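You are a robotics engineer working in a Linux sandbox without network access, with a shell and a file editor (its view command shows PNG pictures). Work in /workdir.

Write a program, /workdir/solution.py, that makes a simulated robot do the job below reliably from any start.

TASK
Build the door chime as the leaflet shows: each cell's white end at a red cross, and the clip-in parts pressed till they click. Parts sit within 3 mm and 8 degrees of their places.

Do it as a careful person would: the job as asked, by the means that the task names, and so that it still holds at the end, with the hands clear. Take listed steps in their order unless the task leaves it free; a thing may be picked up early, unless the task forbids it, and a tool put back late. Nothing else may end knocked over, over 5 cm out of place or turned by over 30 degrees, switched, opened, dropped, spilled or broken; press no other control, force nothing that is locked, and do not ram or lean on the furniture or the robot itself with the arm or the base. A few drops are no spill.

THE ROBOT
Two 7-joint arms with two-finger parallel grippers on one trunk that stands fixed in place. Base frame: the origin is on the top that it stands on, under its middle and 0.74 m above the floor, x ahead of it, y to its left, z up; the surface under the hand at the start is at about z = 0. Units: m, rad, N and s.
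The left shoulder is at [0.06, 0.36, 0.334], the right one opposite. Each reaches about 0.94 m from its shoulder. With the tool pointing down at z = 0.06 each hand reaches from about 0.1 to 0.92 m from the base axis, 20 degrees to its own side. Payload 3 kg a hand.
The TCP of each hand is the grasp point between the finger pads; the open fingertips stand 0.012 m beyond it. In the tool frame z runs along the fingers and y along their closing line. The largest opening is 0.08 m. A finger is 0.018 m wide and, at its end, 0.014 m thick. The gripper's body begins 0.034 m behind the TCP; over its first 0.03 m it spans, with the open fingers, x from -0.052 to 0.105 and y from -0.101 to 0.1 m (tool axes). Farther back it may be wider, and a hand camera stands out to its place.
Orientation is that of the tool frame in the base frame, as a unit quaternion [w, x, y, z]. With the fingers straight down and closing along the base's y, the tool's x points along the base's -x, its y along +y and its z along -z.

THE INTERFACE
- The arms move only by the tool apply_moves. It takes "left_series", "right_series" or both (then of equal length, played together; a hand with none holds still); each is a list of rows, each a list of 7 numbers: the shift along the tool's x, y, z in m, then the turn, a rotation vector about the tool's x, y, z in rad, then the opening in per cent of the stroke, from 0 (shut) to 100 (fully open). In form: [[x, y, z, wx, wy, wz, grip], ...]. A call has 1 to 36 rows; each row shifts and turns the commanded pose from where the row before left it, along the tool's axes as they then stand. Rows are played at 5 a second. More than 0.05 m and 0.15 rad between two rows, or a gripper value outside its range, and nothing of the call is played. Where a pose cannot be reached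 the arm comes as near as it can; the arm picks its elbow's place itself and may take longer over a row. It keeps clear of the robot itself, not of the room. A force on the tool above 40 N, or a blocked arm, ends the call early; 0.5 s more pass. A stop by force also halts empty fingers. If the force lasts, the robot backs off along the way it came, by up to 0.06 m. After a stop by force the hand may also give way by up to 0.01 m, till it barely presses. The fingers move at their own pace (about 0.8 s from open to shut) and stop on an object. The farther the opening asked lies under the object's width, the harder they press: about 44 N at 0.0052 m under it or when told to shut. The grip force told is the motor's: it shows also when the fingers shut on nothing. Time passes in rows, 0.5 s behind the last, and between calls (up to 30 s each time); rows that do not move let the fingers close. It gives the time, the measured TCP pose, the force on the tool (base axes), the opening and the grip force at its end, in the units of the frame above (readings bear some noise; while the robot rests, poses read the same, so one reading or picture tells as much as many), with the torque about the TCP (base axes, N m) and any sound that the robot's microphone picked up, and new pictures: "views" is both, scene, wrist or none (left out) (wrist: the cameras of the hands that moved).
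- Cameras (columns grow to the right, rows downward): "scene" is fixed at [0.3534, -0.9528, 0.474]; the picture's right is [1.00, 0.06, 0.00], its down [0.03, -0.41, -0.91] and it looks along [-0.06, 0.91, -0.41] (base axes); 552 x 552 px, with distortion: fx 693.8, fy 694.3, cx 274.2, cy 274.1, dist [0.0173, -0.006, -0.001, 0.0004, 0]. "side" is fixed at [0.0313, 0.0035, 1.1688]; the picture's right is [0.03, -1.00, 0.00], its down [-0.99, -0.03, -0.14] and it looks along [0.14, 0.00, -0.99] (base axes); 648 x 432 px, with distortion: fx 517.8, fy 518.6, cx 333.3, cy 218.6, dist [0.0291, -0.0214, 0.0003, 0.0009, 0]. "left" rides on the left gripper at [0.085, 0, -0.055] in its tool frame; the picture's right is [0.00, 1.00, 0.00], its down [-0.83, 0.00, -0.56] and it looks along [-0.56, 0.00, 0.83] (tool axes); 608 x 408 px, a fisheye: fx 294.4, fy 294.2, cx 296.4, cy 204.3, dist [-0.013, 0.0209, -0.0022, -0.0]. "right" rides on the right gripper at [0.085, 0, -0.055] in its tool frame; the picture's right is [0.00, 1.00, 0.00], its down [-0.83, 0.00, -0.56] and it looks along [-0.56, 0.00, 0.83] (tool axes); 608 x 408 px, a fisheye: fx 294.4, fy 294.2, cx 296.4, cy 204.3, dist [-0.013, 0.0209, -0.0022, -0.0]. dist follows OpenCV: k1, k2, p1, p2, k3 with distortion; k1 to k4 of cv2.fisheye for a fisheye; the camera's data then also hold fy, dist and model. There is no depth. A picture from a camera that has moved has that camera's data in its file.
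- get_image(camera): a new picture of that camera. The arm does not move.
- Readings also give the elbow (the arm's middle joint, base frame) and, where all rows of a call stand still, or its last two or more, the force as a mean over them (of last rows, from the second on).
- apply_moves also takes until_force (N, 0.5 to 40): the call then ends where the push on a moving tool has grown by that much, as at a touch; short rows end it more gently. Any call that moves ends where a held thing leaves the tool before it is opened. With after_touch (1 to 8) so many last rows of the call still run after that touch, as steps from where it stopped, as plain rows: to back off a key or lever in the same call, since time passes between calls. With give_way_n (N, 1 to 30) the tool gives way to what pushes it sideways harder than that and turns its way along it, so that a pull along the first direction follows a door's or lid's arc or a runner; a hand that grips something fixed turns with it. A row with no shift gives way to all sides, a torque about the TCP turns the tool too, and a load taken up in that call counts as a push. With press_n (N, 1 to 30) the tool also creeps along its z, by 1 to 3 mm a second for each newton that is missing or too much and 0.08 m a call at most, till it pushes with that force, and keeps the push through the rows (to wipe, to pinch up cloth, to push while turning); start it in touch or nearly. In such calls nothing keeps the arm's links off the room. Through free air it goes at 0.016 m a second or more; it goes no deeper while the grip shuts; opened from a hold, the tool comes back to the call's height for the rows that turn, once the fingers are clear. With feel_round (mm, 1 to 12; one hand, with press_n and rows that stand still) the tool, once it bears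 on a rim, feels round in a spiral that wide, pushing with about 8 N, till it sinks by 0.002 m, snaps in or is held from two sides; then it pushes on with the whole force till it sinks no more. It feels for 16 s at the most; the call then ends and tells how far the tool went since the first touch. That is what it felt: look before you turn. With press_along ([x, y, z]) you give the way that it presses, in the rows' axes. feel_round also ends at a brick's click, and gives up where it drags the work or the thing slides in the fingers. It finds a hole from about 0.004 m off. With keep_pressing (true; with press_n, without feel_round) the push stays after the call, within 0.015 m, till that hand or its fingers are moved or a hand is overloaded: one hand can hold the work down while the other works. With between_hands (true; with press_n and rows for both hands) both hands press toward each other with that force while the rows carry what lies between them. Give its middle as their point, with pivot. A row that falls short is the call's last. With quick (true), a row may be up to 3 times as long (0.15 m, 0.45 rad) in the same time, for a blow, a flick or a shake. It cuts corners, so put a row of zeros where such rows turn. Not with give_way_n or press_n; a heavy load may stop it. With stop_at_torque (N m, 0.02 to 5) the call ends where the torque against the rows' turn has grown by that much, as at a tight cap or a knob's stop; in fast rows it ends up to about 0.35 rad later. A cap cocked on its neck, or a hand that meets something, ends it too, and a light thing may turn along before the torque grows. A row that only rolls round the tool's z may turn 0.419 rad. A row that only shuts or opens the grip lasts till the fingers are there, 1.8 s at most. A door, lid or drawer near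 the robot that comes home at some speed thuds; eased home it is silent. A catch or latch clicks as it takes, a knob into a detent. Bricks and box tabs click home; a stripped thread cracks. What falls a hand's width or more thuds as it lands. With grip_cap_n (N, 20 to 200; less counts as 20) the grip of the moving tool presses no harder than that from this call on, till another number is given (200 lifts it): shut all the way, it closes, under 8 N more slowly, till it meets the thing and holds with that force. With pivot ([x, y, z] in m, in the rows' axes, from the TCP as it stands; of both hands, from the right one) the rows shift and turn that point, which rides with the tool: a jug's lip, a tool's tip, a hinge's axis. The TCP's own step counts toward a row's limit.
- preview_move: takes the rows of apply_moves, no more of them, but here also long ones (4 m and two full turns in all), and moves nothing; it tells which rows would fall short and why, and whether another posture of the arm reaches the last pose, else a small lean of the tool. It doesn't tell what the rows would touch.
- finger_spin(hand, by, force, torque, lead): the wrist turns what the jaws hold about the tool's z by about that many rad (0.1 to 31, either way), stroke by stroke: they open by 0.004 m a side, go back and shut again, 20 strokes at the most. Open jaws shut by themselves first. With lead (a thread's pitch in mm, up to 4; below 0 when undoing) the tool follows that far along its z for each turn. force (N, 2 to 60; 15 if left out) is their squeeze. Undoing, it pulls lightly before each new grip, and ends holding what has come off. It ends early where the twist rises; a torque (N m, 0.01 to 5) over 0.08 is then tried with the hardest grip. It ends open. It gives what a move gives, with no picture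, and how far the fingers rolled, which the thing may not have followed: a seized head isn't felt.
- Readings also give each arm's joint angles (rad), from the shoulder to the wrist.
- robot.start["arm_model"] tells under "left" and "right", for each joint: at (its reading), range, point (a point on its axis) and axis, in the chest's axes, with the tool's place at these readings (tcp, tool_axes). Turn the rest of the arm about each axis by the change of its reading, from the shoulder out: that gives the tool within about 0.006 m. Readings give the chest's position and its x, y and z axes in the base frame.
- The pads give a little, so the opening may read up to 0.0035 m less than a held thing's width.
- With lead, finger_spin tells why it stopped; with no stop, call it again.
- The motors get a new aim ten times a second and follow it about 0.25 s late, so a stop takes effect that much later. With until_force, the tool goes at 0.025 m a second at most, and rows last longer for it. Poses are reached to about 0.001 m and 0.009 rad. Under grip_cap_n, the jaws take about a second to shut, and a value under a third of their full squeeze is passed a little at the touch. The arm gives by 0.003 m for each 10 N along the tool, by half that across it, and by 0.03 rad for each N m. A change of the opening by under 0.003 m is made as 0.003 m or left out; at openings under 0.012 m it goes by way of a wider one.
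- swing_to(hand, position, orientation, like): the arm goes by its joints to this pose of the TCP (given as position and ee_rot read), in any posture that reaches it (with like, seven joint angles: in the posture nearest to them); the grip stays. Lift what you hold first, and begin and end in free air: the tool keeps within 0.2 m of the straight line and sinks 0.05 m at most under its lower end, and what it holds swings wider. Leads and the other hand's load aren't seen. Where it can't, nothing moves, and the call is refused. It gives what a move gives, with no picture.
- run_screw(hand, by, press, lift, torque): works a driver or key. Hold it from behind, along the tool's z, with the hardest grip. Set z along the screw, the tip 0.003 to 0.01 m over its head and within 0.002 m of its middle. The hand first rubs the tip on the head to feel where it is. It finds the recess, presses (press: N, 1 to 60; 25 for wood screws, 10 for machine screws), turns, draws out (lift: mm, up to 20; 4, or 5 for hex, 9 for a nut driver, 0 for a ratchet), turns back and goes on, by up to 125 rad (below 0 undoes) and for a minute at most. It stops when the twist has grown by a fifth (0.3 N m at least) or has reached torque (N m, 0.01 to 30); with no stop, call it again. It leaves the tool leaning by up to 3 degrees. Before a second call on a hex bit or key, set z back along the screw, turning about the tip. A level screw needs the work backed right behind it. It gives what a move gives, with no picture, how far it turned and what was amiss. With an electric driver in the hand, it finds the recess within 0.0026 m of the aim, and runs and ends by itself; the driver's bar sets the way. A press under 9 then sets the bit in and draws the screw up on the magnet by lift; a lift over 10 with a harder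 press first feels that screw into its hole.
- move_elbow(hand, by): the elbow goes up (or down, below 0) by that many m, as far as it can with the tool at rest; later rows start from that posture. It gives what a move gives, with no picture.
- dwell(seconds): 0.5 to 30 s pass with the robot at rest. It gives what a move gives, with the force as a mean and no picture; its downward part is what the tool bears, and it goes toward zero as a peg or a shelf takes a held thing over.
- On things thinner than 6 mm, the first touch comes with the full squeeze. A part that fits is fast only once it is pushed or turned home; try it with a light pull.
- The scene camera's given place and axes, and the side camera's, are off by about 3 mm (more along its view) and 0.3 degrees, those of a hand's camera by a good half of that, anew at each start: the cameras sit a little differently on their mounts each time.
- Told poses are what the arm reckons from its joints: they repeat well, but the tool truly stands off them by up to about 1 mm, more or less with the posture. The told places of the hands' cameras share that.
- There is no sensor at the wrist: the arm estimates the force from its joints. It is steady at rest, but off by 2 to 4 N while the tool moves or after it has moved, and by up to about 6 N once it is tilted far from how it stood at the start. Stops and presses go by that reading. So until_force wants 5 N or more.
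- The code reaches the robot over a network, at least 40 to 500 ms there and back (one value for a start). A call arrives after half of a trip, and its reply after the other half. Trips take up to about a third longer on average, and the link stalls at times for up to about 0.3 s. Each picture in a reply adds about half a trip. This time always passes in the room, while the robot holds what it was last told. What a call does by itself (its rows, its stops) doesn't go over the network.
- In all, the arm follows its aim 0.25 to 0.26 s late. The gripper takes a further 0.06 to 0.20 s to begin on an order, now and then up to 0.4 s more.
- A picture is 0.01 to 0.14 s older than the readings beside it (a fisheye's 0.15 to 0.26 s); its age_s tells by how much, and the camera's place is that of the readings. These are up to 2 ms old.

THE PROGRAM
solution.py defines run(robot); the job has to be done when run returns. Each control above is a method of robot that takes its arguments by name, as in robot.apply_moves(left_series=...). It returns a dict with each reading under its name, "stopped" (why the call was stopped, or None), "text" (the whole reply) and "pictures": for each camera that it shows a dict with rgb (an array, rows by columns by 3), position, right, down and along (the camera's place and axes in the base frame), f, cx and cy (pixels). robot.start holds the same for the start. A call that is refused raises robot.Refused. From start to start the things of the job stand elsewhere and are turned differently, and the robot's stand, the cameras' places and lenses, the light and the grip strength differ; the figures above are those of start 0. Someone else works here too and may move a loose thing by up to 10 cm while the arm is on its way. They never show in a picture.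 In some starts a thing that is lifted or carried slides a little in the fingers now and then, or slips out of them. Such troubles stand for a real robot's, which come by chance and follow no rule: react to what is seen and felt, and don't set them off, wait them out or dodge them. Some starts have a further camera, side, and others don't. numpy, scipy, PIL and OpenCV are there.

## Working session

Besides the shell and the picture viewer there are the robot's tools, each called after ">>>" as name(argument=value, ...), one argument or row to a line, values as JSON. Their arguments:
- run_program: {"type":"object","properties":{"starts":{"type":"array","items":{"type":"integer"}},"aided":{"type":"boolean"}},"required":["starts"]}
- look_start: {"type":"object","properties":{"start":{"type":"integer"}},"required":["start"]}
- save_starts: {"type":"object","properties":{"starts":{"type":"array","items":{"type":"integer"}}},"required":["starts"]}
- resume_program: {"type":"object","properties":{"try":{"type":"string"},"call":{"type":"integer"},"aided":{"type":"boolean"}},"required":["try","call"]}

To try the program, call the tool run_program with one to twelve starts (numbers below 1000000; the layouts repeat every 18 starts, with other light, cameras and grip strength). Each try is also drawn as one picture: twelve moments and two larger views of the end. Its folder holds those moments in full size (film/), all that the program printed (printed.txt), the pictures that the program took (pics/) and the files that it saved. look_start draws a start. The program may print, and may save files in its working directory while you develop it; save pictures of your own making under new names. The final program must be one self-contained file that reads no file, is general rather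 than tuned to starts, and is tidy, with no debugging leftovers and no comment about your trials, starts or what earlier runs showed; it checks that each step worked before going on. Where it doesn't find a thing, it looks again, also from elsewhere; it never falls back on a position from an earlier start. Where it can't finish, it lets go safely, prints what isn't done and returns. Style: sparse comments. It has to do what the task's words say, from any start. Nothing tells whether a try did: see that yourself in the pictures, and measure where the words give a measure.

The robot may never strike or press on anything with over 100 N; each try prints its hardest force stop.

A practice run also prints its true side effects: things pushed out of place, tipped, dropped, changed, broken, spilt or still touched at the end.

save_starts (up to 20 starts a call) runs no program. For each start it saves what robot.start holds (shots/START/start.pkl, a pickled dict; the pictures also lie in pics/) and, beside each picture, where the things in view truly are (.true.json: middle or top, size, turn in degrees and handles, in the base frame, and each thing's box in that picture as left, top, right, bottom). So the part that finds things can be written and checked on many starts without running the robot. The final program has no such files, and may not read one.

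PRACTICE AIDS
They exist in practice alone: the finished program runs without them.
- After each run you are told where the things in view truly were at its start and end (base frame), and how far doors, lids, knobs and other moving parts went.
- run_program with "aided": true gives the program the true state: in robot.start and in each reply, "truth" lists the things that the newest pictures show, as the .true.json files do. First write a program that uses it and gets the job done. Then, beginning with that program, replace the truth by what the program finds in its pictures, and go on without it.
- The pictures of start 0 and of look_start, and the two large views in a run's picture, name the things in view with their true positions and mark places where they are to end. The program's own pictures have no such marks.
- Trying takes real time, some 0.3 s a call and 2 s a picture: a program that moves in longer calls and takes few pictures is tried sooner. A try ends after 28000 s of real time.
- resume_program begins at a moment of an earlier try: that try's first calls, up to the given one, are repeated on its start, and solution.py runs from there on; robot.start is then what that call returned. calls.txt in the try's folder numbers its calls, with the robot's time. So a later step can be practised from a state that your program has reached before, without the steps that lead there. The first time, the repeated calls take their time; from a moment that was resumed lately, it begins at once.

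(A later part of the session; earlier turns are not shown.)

```bash
cd /workdir && export OMP_NUM_THREADS=1 && python - <<'E'
from ed import sub
sub('h_bench.py', "cramped = np.maximum(0.2 - TRUNK", "cramped = 2 * np.maximum(0.2 - TRUNK")
sub('f_move.py', """            except self.robot.Refused as refusal:
                note('   refused', self.side, self.angles.round(2).tolist(), posture.round(2).tolist(), refusal)
""", """            except self.robot.Refused:
                note('   refused', self.side, self.angles.round(2).tolist(), posture.round(2).tolist())
""")
E
cat > final.sh <<'E'
#!/bin/bash
# joins the sources, without the notes, into solution.py
cat src/*.py | grep -v "^ *note(" > solution.py; python -m py_compile solution.py && wc -l solution.py
E
chmod +x final.sh; cat fk.sh; ls runs | tail -14; for s in 119 121 122; do echo == $s; grep -n -A14 "move terminal.*True False" runs/027_start$s/log.txt | cut -c1-170 | head -40; done
```

```text
#!/bin/bash
# fk.sh OUT "args1" "args2" ... : runs the stand-in, two at a time
out=$1; shift; cd /workdir; printf '%s\n' "$@" | xargs -P ${J:-2} -I{} sh -c 'python -u fake.py {} 2>&1 | sed "s/^/[{}] /"' > $out
026_start112
026_start113
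027_start114
027_start115
027_start116
027_start117
027_start118
027_start119
027_start120
027_start121
027_start122
027_start123
027_start124
027_start125
== 119
90: 329.6 move terminal block right (409.8 -599.6 11.0 mm) (0 0 1) -> (346.0 -149.6 7.0 mm) (0 0 1) True False
91- 336.5   [v035] right real 1165 cpu 53
92- 336.5 locate [-0.6 0.4 0.0 mm | 0.0 0.0 -0.2 deg] 0.893
93- 339.8 at part [-0.1 -0.5 0.2 mm | -0.1 0.1 0.1 deg]
94- 341.4 width -0.0009
95- 341.4   [v036] right real 1184 cpu 53
96- 341.4 hold [-0.8 0.1 0.0 mm | 0.0 -0.0 0.0 deg] 0.478
97- 348.3   [v037] right real 1216 cpu 53
98- 348.3 hold [-0.2 0.1 -0.0 mm | 0.0 0.0 -0.0 deg] 0.479
99- 348.3 plate [0.2 -0.0 -0.1 mm | 0.0 0.0 -0.2 deg] 0.784
100- 353.8    stop: stopped in row 18 (right hand): the force on the tool changed by as much as was asked; the commanded pose now lies on the row's line, as far along as 
101- 353.8 push 15 [-0.9 0.6 0.3 mm | 0.1 -0.5 0.0 deg] False
102- 356.3    stop: stopped in row 8 (right hand): the force on the tool changed by as much as was asked; the commanded pose now lies on the row's line, as far along as t
103- 356.3 push 26 [1.7 0.2 -0.2 mm | -0.2 0.4 0.1 deg] False
104- 359.1    stop: stopped in row 10 (right hand): the force on the tool changed by as much as was asked; the commanded pose now lies on the row's line, as far along as 
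== 121
149: 554.2 move terminal block right (390.7 -639.5 11.0 mm) (0 0 1) -> (344.6 -99.4 7.0 mm) (0 0 1) True False
150- 557.6   [v052] right real 2127 cpu 370
151- 557.6 locate [1.1 0.1 0.0 mm | 0.0 -0.0 -0.4 deg] 1
152- 561.0 at part [0.4 0.3 -0.0 mm | 0.1 -0.3 0.2 deg]
153- 562.9 width -0.0007
154- 562.9   [v053] right real 2143 cpu 370
155- 562.9 hold [-0.8 -0.1 -0.0 mm | -0.0 -0.0 -0.0 deg] 0.523
156- 569.5   [v054] right real 2171 cpu 370
157- 569.5 hold [-0.1 0.1 -0.0 mm | 0.0 0.0 0.0 deg] 0.523
158- 569.5 plate [-0.2 -0.4 -0.4 mm | -0.0 -0.0 0.1 deg] 0.797
159- 574.6    stop: stopped in row 16 (right hand): the force on the tool changed by as much as was asked; the commanded pose now lies on the row's line, as far along as 
160- 574.6 push 15 [-0.0 -0.2 1.5 mm | 0.1 -0.1 0.1 deg] False
161- 576.6    stop: stopped in row 6 (right hand): the force on the tool changed by as much as was asked; the commanded pose now lies on the row's line, as far along as t
162- 576.6 push 26 [-0.2 0.4 0.1 mm | 0.1 -0.3 0.1 deg] False
163- 579.3    stop: stopped in row 9 (right hand): the force on the tool changed by as much as was asked; the commanded pose now lies on the row's line, as far along as t
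== 122
79: 275.8 move terminal block right (470.3 -459.5 11.0 mm) (0 0 1) -> (344.4 1.8 7.0 mm) (0 0 1) True False
80- 282.5   [v031] right real 898 cpu 45
81- 282.5 locate [-0.5 -0.1 0.0 mm | 0.0 0.0 -0.4 deg] 0.917
82- 285.4 at part [0.2 0.6 0.4 mm | -0.1 0.1 -0.3 deg]
83- 286.6 width -0.0007
84- 286.6   [v032] right real 911 cpu 45
85- 286.6 hold [-0.8 0.2 -0.0 mm | -0.0 -0.0 0.0 deg] 0.533
86- 293.5   [v033] right real 936 cpu 45
87- 293.5 hold [-0.2 -0.1 -0.0 mm | 0.0 0.0 -0.0 deg] 0.511
88- 293.5 plate [0.6 -0.0 -0.1 mm | 0.0 0.0 -0.1 deg] 0.812
89- 298.8    stop: stopped in row 18 (right hand): the force on the tool changed by as much as was asked; the commanded pose now lies on the row's line, as far along as t
90- 298.8 push 15 [-0.3 0.0 -0.2 mm | 0.1 -0.1 -0.1 deg] False
91- 301.0    stop: stopped in row 7 (right hand): the force on the tool changed by as much as was asked; the commanded pose now lies on the row's line, as far along as th
92- 301.0 push 26 [-0.3 -0.2 -0.2 mm | 0.1 -0.1 -0.1 deg] False
93- 303.7    stop: stopped in row 10 (right hand): the force on the tool changed by as much as was asked; the commanded pose now lies on the row's line, as far along as t
```

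```bash
cd /workdir && for s in 119 121 122; do echo == $s; grep -n -A32 "move terminal.*True False" runs/027_start$s/log.txt | sed -e 's/stopped in row [0-9]* ([a-z]* hand): the force on the tool changed by as much as was asked[^|]*/FORCE /' | grep -E "push|heard|move|wiggle" | cut -c1-200 | head -24; done; echo; for s in 114 116 117 118 120 123 124 125; do echo == $s; grep -n -A22 "move terminal.*True False" runs/027_start$s/log.txt | sed -e 's/stopped in row [0-9]* ([a-z]* hand): the force on the tool changed by as much as was asked[^|]*/FORCE /' | grep -E "push|heard|wiggle" | cut -c1-200 | head -8; done
```

```text
== 119
90: 329.6 move terminal block right (409.8 -599.6 11.0 mm) (0 0 1) -> (346.0 -149.6 7.0 mm) (0 0 1) True False
100- 353.8    stop: FORCE | heard: None | F [0.3, -0.3, 1.1] z 28.0 w 13.1
101- 353.8 push 15 [-0.9 0.6 0.3 mm | 0.1 -0.5 0.0 deg] False
102- 356.3    stop: FORCE | heard: None | F [-0.1, 0.1, 0.4] z 27.5 w 13.1
103- 356.3 push 26 [1.7 0.2 -0.2 mm | -0.2 0.4 0.1 deg] False
104- 359.1    stop: FORCE | heard: None | F [0.5, 0.1, 0.3] z 27.3 w 13.1
105- 359.1 push 37 [-0.4 -0.6 -0.4 mm | -0.0 -0.1 0.1 deg] False
108- 367.1    stop: FORCE | heard: None | F [1.0, 0.3, 0.8] z 41.6 w 0.0
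109- 367.1 push 15 [0.1 0.8 0.3 mm | 0.0 0.0 -0.4 deg] False
110- 369.5    stop: FORCE | heard: None | F [0.9, 0.3, -0.1] z 42.0 w 0.0
111- 369.5 push 26 [-0.5 -0.6 0.7 mm | -0.1 0.1 0.1 deg] False
112- 372.2    stop: FORCE | heard: None | F [1.2, 0.3, 0.0] z 42.4 w 0.0
113- 372.2 push 37 [-0.3 -0.3 1.1 mm | -0.1 0.0 0.1 deg] False
114- 374.2    stop: stopped in row 5 (right hand): the force on the tool passed its limit at 51 N (the readings are from after the stop); the commanded pose is now the measured one | heard: None | F [
115- 374.2 push 40 [0.1 -0.1 0.3 mm | -0.0 -0.1 0.1 deg] False
118- 377.7 move cell right (471.4 -432.3 16.9 mm) (0 0 1) -> (367.6 -214.5 7.0 mm) (0 0 1) True False
== 121
149: 554.2 move terminal block right (390.7 -639.5 11.0 mm) (0 0 1) -> (344.6 -99.4 7.0 mm) (0 0 1) True False
159- 574.6    stop: FORCE | heard: None | F [0.2, 2.1, 1.5] z 28.8 w 13.3
160- 574.6 push 15 [-0.0 -0.2 1.5 mm | 0.1 -0.1 0.1 deg] False
161- 576.6    stop: FORCE | heard: None | F [-0.7, 1.2, 1.5] z 27.4 w 13.3
162- 576.6 push 26 [-0.2 0.4 0.1 mm | 0.1 -0.3 0.1 deg] False
163- 579.3    stop: FORCE | heard: None | F [-0.1, -0.7, 2.2] z 27.2 w 13.3
164- 579.3 push 37 [0.1 0.0 -0.1 mm | 0.1 -0.1 0.1 deg] False
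167- 587.3    stop: FORCE | heard: None | F [-0.6, -0.2, 0.7] z 41.4 w 0.0
168- 587.3 push 15 [0.0 0.8 0.1 mm | -0.2 -0.2 0.1 deg] False
169- 589.6    stop: FORCE | heard: None | F [0.1, -0.5, 1.2] z 41.3 w 0.0
170- 589.6 push 26 [-0.3 0.0 0.0 mm | 0.3 -0.1 -0.4 deg] False
171- 592.2    stop: FORCE | heard: None | F [-0.1, 0.6, 1.0] z 41.4 w 0.0
172- 592.2 push 37 [-0.2 0.0 0.1 mm | -0.2 -0.1 0.1 deg] False
173- 593.8    stop: stopped in row 5 (right hand): the force on the tool passed its limit at 48 N (the readings are from after the stop); the commanded pose is now the measured one | heard: None | F [
174- 593.8 push 40 [0.1 0.4 0.4 mm | -0.2 -0.1 0.1 deg] False
177- 597.7 move cell right (471.3 -296.1 16.9 mm) (0 0 1) -> (365.7 -164.4 7.0 mm) (0 0 1) True False
== 122
79: 275.8 move terminal block right (470.3 -459.5 11.0 mm) (0 0 1) -> (344.4 1.8 7.0 mm) (0 0 1) True False
89- 298.8    stop: FORCE | heard: None | F [-0.1, 0.9, 1.9] z 27.6 w 13.3
90- 298.8 push 15 [-0.3 0.0 -0.2 mm | 0.1 -0.1 -0.1 deg] False
91- 301.0    stop: FORCE | heard: None | F [0.0, 0.2, 0.3] z 27.6 w 13.3
92- 301.0 push 26 [-0.3 -0.2 -0.2 mm | 0.1 -0.1 -0.1 deg] False
93- 303.7    stop: FORCE | heard: None | F [0.8, 0.8, 0.4] z 27.5 w 13.3
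94- 303.7 push 37 [-0.2 0.0 -0.3 mm | 0.2 0.0 0.2 deg] False
97- 310.9    stop: stopped in row 15 (right hand): the force on the tool passed its limit at 40 N (the readings are from after the stop); the commanded pose is now the measured one | heard: None | F [
98- 310.9 push 15 [-0.5 -0.3 0.1 mm | 0.1 0.1 0.0 deg] False
99- 313.2    stop: FORCE | heard: None | F [-0.1, 2.1, -0.4] z 41.4 w 0.0
100- 313.2 push 26 [-0.4 -0.2 0.1 mm | 0.1 0.1 0.0 deg] False
101- 315.8    stop: FORCE | heard: None | F [0.1, 1.5, 1.3] z 41.9 w 0.0
102- 315.8 push 37 [0.3 0.0 0.6 mm | 0.1 0.1 0.0 deg] False
103- 317.5    stop: stopped in row 5 (right hand): the force on the tool passed its limit at 46 N (the readings are from after the stop); the commanded pose is now the measured one | heard: None | F [
104- 317.5 push 40 [0.6 0.5 0.2 mm | 0.1 0.1 0.0 deg] False
107- 320.6 move cell right (472.1 -282.4 16.9 mm) (0 0 1) -> (365.6 -62.7 7.0 mm) (0 0 1) True False

== 114
98- 321.4    stop: FORCE | heard: None | F [-0.4, -1.1, 0.8] z 29.3 w 13.0
99- 321.4 push 15 [0.1 0.3 1.0 mm | -0.3 0.2 -0.0 deg] False
100- 323.6    stop: FORCE | heard: snap | F [-0.1, -3.7, -4.6] z 28.1 w 13.0
101- 323.6 push 26 [-0.5 -0.7 -0.2 mm | 0.0 -0.4 -0.0 deg] True
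== 116
122- 440.8    stop: FORCE | heard: None | F [-0.5, -1.2, 0.8] z 30.7 w 13.2
123- 440.8 push 15 [0.1 -0.5 2.8 mm | -0.0 -0.1 0.3 deg] False
124- 444.3 wiggle [0.8 0.4 1.1 mm | 0.0 -0.1 -0.2 deg] False
125- 446.3    stop: FORCE | heard: snap | F [-1.6, -0.2, -1.5] z 27.9 w 13.2
126- 446.3 push 15 [0.2 0.3 0.0 mm | 0.1 0.3 0.1 deg] True
== 117
126- 404.5    stop: FORCE | heard: snap | F [-0.9, -1.0, -2.4] z 27.7 w 13.3
127- 404.5 push 15 [-0.2 -0.2 0.2 mm | -0.2 0.0 0.4 deg] True
== 118
111- 368.7    stop: FORCE | heard: snap | F [0.5, 0.1, -2.0] z 30.2 w 13.0
112- 368.7 push 15 [-0.0 0.1 2.4 mm | -0.1 0.2 -0.1 deg] True
== 120
99- 285.8    stop: FORCE | heard: None | F [1.6, 1.7, 0.2] z 30.8 w 13.1
100- 285.8 push 15 [0.3 -0.1 2.8 mm | 0.1 0.1 -0.0 deg] False
101- 289.3 wiggle [-0.1 0.1 1.1 mm | -0.0 -0.0 -0.0 deg] False
102- 290.1    stop: FORCE | heard: None | F [0.2, 1.0, 8.0] z 29.2 w 13.1
103- 290.1 push 15 [-0.4 -0.1 1.2 mm | 0.1 -0.0 -0.0 deg] False
104- 291.4    stop: FORCE | heard: snap | F [2.3, -0.5, -0.2] z 27.9 w 13.1
105- 291.4 push 26 [-0.4 0.2 -0.1 mm | 0.0 0.2 -0.0 deg] True
== 123
105- 288.9    stop: FORCE | heard: None | F [1.3, 0.3, -0.1] z 29.1 w 13.1
106- 288.9 push 15 [-0.0 -0.0 1.3 mm | 0.2 0.1 0.1 deg] False
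107- 291.1    stop: FORCE | heard: snap | F [0.4, 0.7, -1.0] z 27.5 w 13.1
108- 291.1 push 26 [-0.1 -0.0 -0.3 mm | -0.2 -0.1 0.1 deg] True
== 124
105- 323.1    stop: FORCE | heard: None | F [0.2, -0.3, 0.3] z 30.0 w 13.0
106- 323.1 push 15 [-0.3 0.5 2.6 mm | 0.1 -0.1 -0.1 deg] False
107- 326.4 wiggle [0.4 0.2 1.2 mm | -0.1 0.1 -0.0 deg] False
108- 328.1    stop: FORCE | heard: snap | F [-0.3, -0.9, -0.1] z 27.3 w 13.0
109- 328.1 push 15 [0.2 -0.3 -0.1 mm | -0.0 -0.1 -0.0 deg] True
== 125
102- 321.2    stop: FORCE | heard: snap | F [1.8, -1.3, 3.1] z 27.7 w 13.1
103- 321.2 push 15 [-0.3 -0.3 0.1 mm | 0.2 -0.0 -0.4 deg] True
```

```bash
cd /workdir && ls runs/027_start119 | grep -v "^v[0-9]" ; cat runs/027_start119/printed.txt | cut -c1-400 | head -60
```

```text
calls.txt
film
film.png
log.txt
pics
printed.txt
solution.py
The door chime is built.
```

```bash
cd /workdir && cat > ck.py <<'E'
import glob,re,sys,collections
tot=collections.Counter(); miss=collections.defaultdict(list)
for d in sorted(glob.glob('runs/02[2-9]_start*')+glob.glob('runs/03*_start*')):
    try: L=open(d+'/log.txt').read().split('\n')
    except: continue
    cur=None; segs=[]
    for l in L:
        m=re.search(r' move (.*?) (left|right) .* (True|False) (True|False)$',l)
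        if m: cur=[m.group(1),m.group(3)=='True',[],l]; segs.append(cur)
        elif cur: cur[2].append(l)
    for name,seat,ls,l0 in segs:
        pushes=[l for l in ls if ' push ' in l]
        if not seat or not pushes or name=='cell' or 'bar' in name: continue
        tot[name]+=1
        if not any('heard: snap' in l or 'heard: click' in l for l in ls):
            miss[name].append((d[5:],[re.search(r'push (\d+) \[\S+ \S+ (\S+) mm',p).groups() for p in pushes]))
for n in tot:
    print(n,tot[n],len(miss[n]))
    for m in miss[n]: print('    ',m[0],' '.join('%s:%s'%p for p in m[1]))
E
python ck.py; grep -h -o "heard: [^|]*" runs/02[2-7]*/log.txt | sort | uniq -c; grep -n -i "TERMINAL" src/*.py
```

```text
coil 46 0
terminal block 23 5
     025_start103 15:1.4 26:-0.4 37:-0.6 15:0.0 26:0.0 37:0.1 40:0.0
     025_start104 15:1.1 26:1.5 37:-0.5 15:0.4 26:0.5 37:0.2 40:0.5
     027_start119 15:0.3 26:-0.2 37:-0.4 15:0.3 26:0.7 37:1.1 40:0.3
     027_start121 15:1.5 26:0.1 37:-0.1 15:0.1 26:0.0 37:0.1 40:0.4
     027_start122 15:-0.2 26:-0.2 37:-0.3 15:0.1 26:0.1 37:0.6 40:0.2
strap 35 0
long resonator 21 0
short resonator 22 0
   1744 heard: None 
    462 heard: snap 
     43 heard: thud 
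src/b_models.py:101:TERMINAL = Kind("terminal block", [block(about(7), about(24), (0, 20), "green")]
src/b_models.py:121:    (COIL, (-79, 0, 0), 0), (COIL, (-27, 0, 0), 0), (TERMINAL, (19, 0, 0), 0),
```

```bash
cd /workdir && sed -n 1,126p src/b_models.py; ls shots | head -50 | tr '\n' ' '; ls shots/11 shots/11/pics; python - <<'E'
import json
t=json.load(open('/workdir/shots/11/pics/000_scene.true.json'))
for x in (t if isinstance(t,list) else t.get('things',t)):
    print(x)
E
```

```text
# ---------------------------------------------------------------- the kit and the hand (sizes in mm)

# Each paint as seen on a top face and on a side face, with the picture balanced on the table's wood.
COLOURS = {
    "unknown": ((128, 128, 128), (128, 128, 128)), "wood": ((170, 130, 80), (95, 68, 34)),
    "mat": ((50, 80, 56), (25, 50, 28)), "white": ((225, 215, 192), (135, 116, 90)),
    "grey": ((86, 88, 90), (42, 32, 25)), "black": ((34, 31, 32), (27, 18, 7)),
    "red": ((188, 58, 24), (102, 26, 3)), "green": ((37, 123, 54), (21, 62, 11)),
    "yellow": ((218, 167, 18), (146, 104, 3)), "blue": ((27, 83, 163), (24, 45, 82)),
    "copper": ((185, 84, 17), (118, 48, 3)), "brass": ((200, 150, 25), (120, 75, 12)),
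    "steel": ((175, 165, 160), (108, 78, 34)),
}
PAINTS = list(COLOURS)
LOOKALIKES = {"yellow": "brass", "green": "mat", "red": "copper"}
UNKNOWN, WOOD, MAT, WHITE, GREY = range(5)
SHADES = np.array(list(COLOURS.values()), float)
CAMERA = frame((0.085, 0, -0.055), rot(-34.3 * DEG * EY) @ rot(90 * DEG * EZ))
FINGERTIP = 12.3 * MM
PLATE_TOP = 7 * MM
RACK_FLOOR, TRAY_FLOOR = 6 * MM, 4 * MM


def pocket(u, v, half_u, half_v, rim=6.0, lined=True):
    prisms = []
    for side in (1, -1):
        profile = [(0, 0), (2.6, 0), (2.6, rim), (1.5, rim), (0, rim - 1.5)]
        prisms.append(Prism([(v + side * (half_v + out), z) for out, z in profile], 0, about(half_u + 2.6, u), "white"))
        prisms.append(Prism([(z, u + side * (half_u + out)) for out, z in profile], 1, about(half_v + 2.6, v), "white"))
    return prisms + lined * [block(about(half_u, u), about(half_v, v), (0, rim - 1.5), "grey", solid=False)]


def plate_shape():
    arc = [(112 + 8 * np.cos(angle), 84 + 8 * np.sin(angle)) for angle in np.radians([0, 30, 60, 90])]
    half = arc + [(-x, y) for x, y in arc[::-1]]
    prisms = [Prism(half + [(-x, -y) for x, y in half], 2, (-3, 0), "white"),
              block(about(142), about(107), (-7, -5), "mat", traced=False, solid=False),
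              block(about(7, 83), about(4.6), (0, 27), "white"), block(about(4, 83), about(2.5), (27, 36), "white")]
    for u, v, half_u, half_v in [(-79, 0, 12, 30), (-27, 0, 12, 30), (19, 0, 7, 24), (0, 77, 31, 10), (0, -77, 42, 10)]:
        prisms += pocket(u, v, half_u + 0.3, half_v + 0.3)
    for side in (1, -1):
        prisms += pocket(side * 46.9, 50, 8.3, 9.3) + pocket(side * 55.2, -50, 8.3, 9.3) + pocket(83, side * 21, 25.5, 13.3, 9.0, False)
        prisms += [block(about(3, side * u), about(5, v), (0, 18), "white") for u, v in ((89, 50), (104, -50))]
        prisms += [block(about(0.5, 83 + end), about(5, side * 21), (8, 18), "steel", traced=False) for end in (26.4, -26.4)]
        for u, half_u, half_v, paint in ((15, 6.9, 1.8, "red"), (15, 1.8, 6.9, "red"), (-15, 6, 1.8, "black")):
            prisms.append(block(about(half_u, 83 + side * u), about(half_v, side * 21), (0, 0.05), paint, solid=False))
    return Shape(prisms)


def hand_shape(opening):
    """The hand with some margin, as it hides things from its own camera."""
    half = opening / 2 / MM
    prisms = [block(about(27), about(104), (-110, -32), "unknown")]
    for side in (1, -1):
        prisms.append(block(about(10.5), (side * (half - 1), side * (half + 15)), (-6.5, 14), "unknown"))
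        shank = [(side * (half + y), z) for y, z in ((2, -5), (16, 2), (29, -24), (29, -34), (8, -34))]
        prisms.append(Prism(shank, 0, about(12), "unknown"))
    return Shape(prisms)


class Kind:
    """A sort of part. Its origin is the middle of its underside as it sits in the chime.

    body: the half sizes of the box in which the fingers take it; rests: the axes that may point up, the likeliest
    first; seat_grip: the closing axis and the height of the grasp point for putting it in; let_go: how far above
    its seat it is released; foot: a second box by which it can be taken."""

    def __init__(self, name, prisms, paint, body, rests, seat_grip, bevel=0.0, reversible=True, clips=True, let_go=0.0, foot=None):
        self.name, self.shape, self.paint, self.clips = name, Shape(prisms, bevel), PAINTS.index(paint), clips
        self.hues = [self.paint, PAINTS.index(LOOKALIKES.get(paint, paint))]
        self.body = np.array(body) * MM
        self.centre = self.body[2] * EZ
        self.rests, self.seat_axis, self.seat_height = rests, seat_grip[0], seat_grip[1] * MM
        self.let_go = let_go * MM
        self.top = max(high[2] for low, high in self.shape.bounds if low[1] < 14 * MM and high[1] > -14 * MM)
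        self.twins = [np.eye(4)] + reversible * [frame(axes=yawed(np.pi))]
        self.foot = foot and Kind(name, prisms, paint, foot, rests, seat_grip)

    def resting(self, up, yaw, place, floor=0.0):
        """Its pose with that axis up and its centre over the place."""
        along = EX if abs(up[0]) < 0.5 else EY
        axes = yawed(yaw, np.array([along, np.cross(up, along), up]))
        height = floor + self.centre @ up - (self.shape.corners @ up).min()
        return frame(np.r_[place[:2], height] - axes @ self.centre, axes)


def resonator(name, half):
    prisms = [block(about(half), about(10), (0, 34), "grey"), rod(1, (22, 0), 7.5, about(10.05), "black", solid=False)]
    return Kind(name, prisms, "grey", (half, 10, 17), (EY, EZ, EX, -EZ), (1, 26), 0.85)


def tone_bar(name, half, paint):
    return Kind(name, [block(about(half), about(1.5), (0, 26), paint)], paint, (half, 1.5, 13), (EY,), (1, 30), clips=False, let_go=6)


COIL = Kind("coil", [block(about(12), about(30), (0, 6.6), "black"), rod(1, (20, 0), 11.4, about(22), "copper"),
                     block(about(11.8), (22, 26), (6.6, 32.5), "black"), block(about(11.8), (-26, -22), (6.6, 32.5), "black"),
                     rod(1, (20, 0), 2.3, about(42), "steel", 8, traced=False)],
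            "copper", (12, 26, 16.25), (EX, EZ, -EZ), (0, 24), foot=(12, 30, 3.3))
TERMINAL = Kind("terminal block", [block(about(7), about(24), (0, 20), "green")]
                + [rod(2, (0, y), 3.7, (20, 22), "steel", 10, traced=False) for y in (-15, 0, 15)],
                "green", (7, 24, 11), (EX, EZ, -EZ, EY), (0, 20.5), 0.5)
CELL = Kind("cell", [rod(0, (0, 13), 13, (-24.6, 11.5), "blue", 24), rod(0, (0, 13), 13, (11.5, 24.3), "white", 24)],
            "blue", (25, 13, 13), (EZ, EX, -EX), (0, 32), 0.5, reversible=False, clips=False)
STRAP = Kind("strap", [block(about(9), (side * 2.8, side * 32), (0, 12), "yellow") for side in (1, -1)]
             + [block((side * 4.3, side * 9), about(2.8), (0, 12), "yellow") for side in (1, -1)],
             "yellow", (9, 32, 6), (EZ, EX, EY), (0, 14.5), 0.4)
MOUNT = Kind("bar mount", [block(about(8), about(9), (0, 11), "red")]
             + [Prism([(side * y, z) for y, z in ((1.75, 11), (9, 11), (9, 23), (3.75, 23), (1.75, 21))], 0, about(8), "red")
                for side in (1, -1)],
             "red", (8, 9, 11.5), (EX, EZ, EY, -EZ), (0, 21))
SHORT_RESONATOR, LONG_RESONATOR = resonator("short resonator", 31), resonator("long resonator", 42)
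SHORT_BAR, LONG_BAR = tone_bar("short tone bar", 85, "steel"), tone_bar("long tone bar", 100, "brass")
BARS = (SHORT_BAR, LONG_BAR)
PLATE = plate_shape()
LEAFLET = Shape([Prism([(0, 0), (193, 0), (145, 265)], 0, about(210), "unknown")])

# The leaflet's steps in order: the part, its place on the plate and its turn there.
STEPS = [(kind, frame(np.array(place) * MM, yawed(turn))) for kind, place, turn in [
    (COIL, (-79, 0, 0), 0), (COIL, (-27, 0, 0), 0), (TERMINAL, (19, 0, 0), 0),
    (CELL, (83, 21, 0), 0), (CELL, (83, -21, 0), np.pi), (STRAP, (83, 0, 27), 0),
    (LONG_RESONATOR, (0, -77, 0), 0), (SHORT_RESONATOR, (0, 77, 0), 0),
    (MOUNT, (55.2, -50, 0), 0), (MOUNT, (-55.2, -50, 0), 0), (MOUNT, (46.9, 50, 0), 0), (MOUNT, (-46.9, 50, 0), 0),
    (LONG_BAR, (0, -50, 11), 0), (SHORT_BAR, (0, 50, 11), 0)]]
KIT = collections.Counter(kind for kind, _ in STEPS)
0 1 10 1000 11 12 13 14 15 16 17 18 19 2 20 21 22 23 24 25 26 27 28 29 3 30 31 32 33 34 35 4 5 54321 6 7 8 9 shots/11:
pics
start.pkl

shots/11/pics:
000_left.json
000_left.png
000_left.true.json
000_right.json
000_right.png
000_right.true.json
000_scene.json
000_scene.png
000_scene.true.json
000_side.json
000_side.png
000_side.true.json
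{'name': 'long tone bar', 'centre': [0.45, 0.155, 0.019], 'size': [0.2, 0.003, 0.026], 'yaw': -90.0, 'tilt': 0, 'foot_top_z': [0.006, 0.032], 'box': [200, 314, 251, 396]}
{'name': 'short tone bar', 'centre': [0.5, 0.155, 0.019], 'size': [0.17, 0.003, 0.026], 'yaw': -90.0, 'tilt': 0, 'foot_top_z': [0.006, 0.032], 'box': [174, 313, 222, 383]}
{'name': 'chime cell', 'centre': [0.472, -0.347, 0.017], 'size': [0.026, 0.026, 0.05], 'yaw': 180.0, 'tilt': 90, 'foot_top_z': [0.002, 0.031], 'box': [293, 228, 308, 244]}
{'name': 'chime cell', 'centre': [0.472, -0.433, 0.017], 'size': [0.026, 0.026, 0.05], 'yaw': 180.0, 'tilt': 90, 'foot_top_z': [0.002, 0.031], 'box': [303, 216, 317, 232]}
{'name': 'bar mount', 'centre': [0.301, 0.191, 0.008], 'size': [0.016, 0.018, 0.023], 'yaw': -90.0, 'tilt': 90, 'foot_top_z': [0.0, 0.016], 'box': [304, 380, 321, 400]}
{'name': 'bar mount', 'centre': [0.253, 0.061, 0.008], 'size': [0.016, 0.018, 0.023], 'yaw': -20.0, 'tilt': 90, 'foot_top_z': [0.0, 0.016], 'box': [351, 339, 369, 356]}
{'name': 'bar mount', 'centre': [0.318, 0.274, 0.008], 'size': [0.016, 0.018, 0.023], 'yaw': -122.0, 'tilt': 90, 'foot_top_z': [0.0, 0.016], 'box': [273, 412, 295, 436]}
{'name': 'bar mount', 'centre': [0.415, 0.356, 0.008], 'size': [0.016, 0.018, 0.023], 'yaw': 132.0, 'tilt': 90, 'foot_top_z': [0.0, 0.016], 'box': [183, 437, 203, 463]}
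{'name': 'long resonator', 'centre': [0.382, 0.198, 0.01], 'size': [0.084, 0.02, 0.034], 'yaw': 102.0, 'tilt': 90, 'foot_top_z': [0.0, 0.02], 'box': [243, 358, 273, 404]}
{'name': 'short resonator', 'centre': [0.583, 0.198, 0.01], 'size': [0.062, 0.02, 0.034], 'yaw': -123.0, 'tilt': 90, 'foot_top_z': [0.0, 0.02], 'box': [120, 339, 165, 372]}
{'name': 'striker coil', 'centre': [0.511, -0.188, 0.012], 'size': [0.024, 0.084, 0.033], 'yaw': 5.0, 'tilt': 90, 'foot_top_z': [0.0, 0.024], 'box': [253, 252, 274, 274]}
{'name': 'striker coil', 'centre': [0.218, -0.423, 0.012], 'size': [0.024, 0.084, 0.033], 'yaw': -74.0, 'tilt': 90, 'foot_top_z': [0.0, 0.024], 'box': [392, 233, 428, 247]}
{'name': 'terminal block', 'centre': [0.531, -0.29, 0.007], 'size': [0.014, 0.048, 0.022], 'yaw': -148.0, 'tilt': 90, 'foot_top_z': [0.0, 0.014], 'box': [264, 239, 277, 253]}
{'name': 'cell strap', 'centre': [0.217, -0.528, 0.006], 'size': [0.018, 0.064, 0.012], 'yaw': -47.0, 'tilt': 0, 'foot_top_z': [0.0, 0.012], 'box': [402, 222, 426, 232]}
{'name': 'door chime leaflet', 'centre': [0.684, -0.089, 0.133], 'size': [0.42, 0.193, 0.265], 'yaw': -91.0, 'tilt': 0, 'foot_top_z': [0.0, 0.265], 'box': [62, 129, 250, 334]}
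{'name': 'chime back plate', 'centre': [0.345, -0.13, 0.022], 'size': [0.24, 0.184, 0.041], 'yaw': -90.0, 'tilt': 0, 'foot_top_z': [0.002, 0.043], 'box': [271, 255, 386, 328]}
```

```bash
cd /workdir && cat show2.py | head -40; grep -n -B3 -A3 "^ *[0-9]* " runs/027_start122/calls.txt | head -20; awk '$0 ~ /31[0-9]\.[0-9]|32[0-4]\.[0-9]/' runs/027_start122/calls.txt | cut -c1-160 | head -20; sed -n 60,112p runs/027_start122/log.txt | cut -c1-140 | grep -v "stop:"
```

```text
from dev import *
import sys
ims=[]
for a in sys.argv[1:]:
    run,fs=a.split(':')
    for f in fs.split(','):
        v=loadv(f'runs/{run.replace("s","_start")}/v{int(f):03d}.pkl'); im=draw(v,[],1,gamma=0.9); cv2.putText(im,run+' '+f,(5,25),0,.8,(0,255,255),2); ims.append(im)
save('v/a.png',grid(ims,3))
1:1 2.2 s apply_moves
2:2 4.2 s apply_moves
3:3 6.4 s swing_to
4:4 8.4 s apply_moves
5:5 10.1 s apply_moves
6:6 12.2 s apply_moves
7:7 13.6 s apply_moves
8:8 15.8 s swing_to
9:9 17.5 s swing_to
10:10 19.6 s apply_moves
11:11 21.1 s apply_moves
12:12 23.2 s apply_moves
13:13 24.7 s apply_moves
14:14 36.8 s apply_moves
15:15 44.0 s apply_moves
16:16 46.3 s apply_moves
17:17 48.9 s apply_moves
18:18 50.6 s swing_to
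19:19 52.3 s swing_to
20:20 54.2 s swing_to
110 310.9 s apply_moves
111 313.2 s apply_moves
112 315.8 s apply_moves
113 317.5 s apply_moves
114 318.5 s apply_moves
115 320.6 s apply_moves
116 322.3 s apply_moves
 198.2 push 26 [-0.3 0.2 0.1 mm | 0.1 0.2 -0.0 deg] True
 216.9   [v026] left real 711 cpu 43
 216.9 inspect terminal block <terminal block (1 0 0) 0.896 0.0524 0.0886 False>
 216.9 move terminal block left (155.1 -90.0 7.0 mm) (1 0 0) -> (324.5 -269.5 7.0 mm) (1 0 0) False False
 222.0   [v027] left real 725 cpu 44
 222.0 locate [-0.5 -1.0 0.0 mm | 0.0 0.0 0.4 deg] 0.847
 225.0 at part [0.6 -0.3 0.1 mm | -0.3 0.2 -0.1 deg]
 226.2 width -0.0009
 230.8   [v028] left real 753 cpu 44
 233.9 put [-0.6 -0.7 0.2 mm | -0.3 0.0 0.3 deg]
 235.8 move terminal block right (329.4 -260.7 7.0 mm) (1 0 0) -> (470.0 -460.0 0.0 mm) (0 0 1) False False
 251.7   [v029] right real 802 cpu 44
 251.7 locate [1.3 2.9 -0.0 mm | 0.0 -0.0 -0.1 deg] 0.982
 254.6 at part [-0.1 -0.5 0.3 mm | 0.1 0.4 0.3 deg]
 256.1 width -0.001
 270.9   [v030] right real 862 cpu 45
 274.2 put [0.3 0.6 2.8 mm | -0.1 -0.0 -0.1 deg]
 275.8 move terminal block right (470.3 -459.5 11.0 mm) (0 0 1) -> (344.4 1.8 7.0 mm) (0 0 1) True False
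 282.5   [v031] right real 898 cpu 45
 282.5 locate [-0.5 -0.1 0.0 mm | 0.0 0.0 -0.4 deg] 0.917
 285.4 at part [0.2 0.6 0.4 mm | -0.1 0.1 -0.3 deg]
 286.6 width -0.0007
 286.6   [v032] right real 911 cpu 45
 286.6 hold [-0.8 0.2 -0.0 mm | -0.0 -0.0 0.0 deg] 0.533
 293.5   [v033] right real 936 cpu 45
 293.5 hold [-0.2 -0.1 -0.0 mm | 0.0 0.0 -0.0 deg] 0.511
 293.5 plate [0.6 -0.0 -0.1 mm | 0.0 0.0 -0.1 deg] 0.812
 298.8 push 15 [-0.3 0.0 -0.2 mm | 0.1 -0.1 -0.1 deg] False
 301.0 push 26 [-0.3 -0.2 -0.2 mm | 0.1 -0.1 -0.1 deg] False
 303.7 push 37 [-0.2 0.0 -0.3 mm | 0.2 0.0 0.2 deg] False
 306.4   [v034] right real 989 cpu 46
 306.4 plate [-0.1 -0.4 -0.4 mm | 0.0 0.0 0.0 deg] 0.793
 310.9 push 15 [-0.5 -0.3 0.1 mm | 0.1 0.1 0.0 deg] False
 313.2 push 26 [-0.4 -0.2 0.1 mm | 0.1 0.1 0.0 deg] False
 315.8 push 37 [0.3 0.0 0.6 mm | 0.1 0.1 0.0 deg] False
 317.5 push 40 [0.6 0.5 0.2 mm | 0.1 0.1 0.0 deg] False
 320.6   [v035] right real 1038 cpu 47
 320.6 inspect cell <cell (0 0 1) 0.906 0.154 1 False>
 320.6 move cell right (472.1 -282.4 16.9 mm) (0 0 1) -> (365.6 -62.7 7.0 mm) (0 0 1) True False
 322.3   [v036] right real 1045 cpu 48
 322.3 locate [-0.2 -0.2 -0.0 mm | 0.0 -0.0 -0.1 deg] 0.886
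 325.4 at part [-0.7 0.3 -1.1 mm | -0.5 0.0 0.3 deg]
 327.2 width -0.0023
 327.2   [v037] right real 1062 cpu 48
```

```bash
cd /workdir && export OMP_NUM_THREADS=1 && cat > crop.py <<'E'
from dev import *
import sys
ims=[]
for a in sys.argv[1:]:
    run,fs=a.split(':')
    for f in fs.split(','):
        d=pickle.load(open(f'runs/{run.replace("s","_start")}/v{int(f):03d}.pkl','rb')); im=d['image'][60:340,150:450,::-1]
        im=cv2.resize(np.ascontiguousarray(im),None,fx=1.7,fy=1.7,interpolation=cv2.INTER_CUBIC); cv2.putText(im,run+' '+f,(5,25),0,.8,(0,255,255),2); ims.append(im)
while len(ims)%3: ims.append(ims[0]*0)
cv2.imwrite('v/a.png',np.vstack([np.hstack(ims[i:i+3]) for i in range(0,len(ims),3)]))
E
python crop.py 027s122:29,31,32,33,34,35
```

```text
(no output)
```

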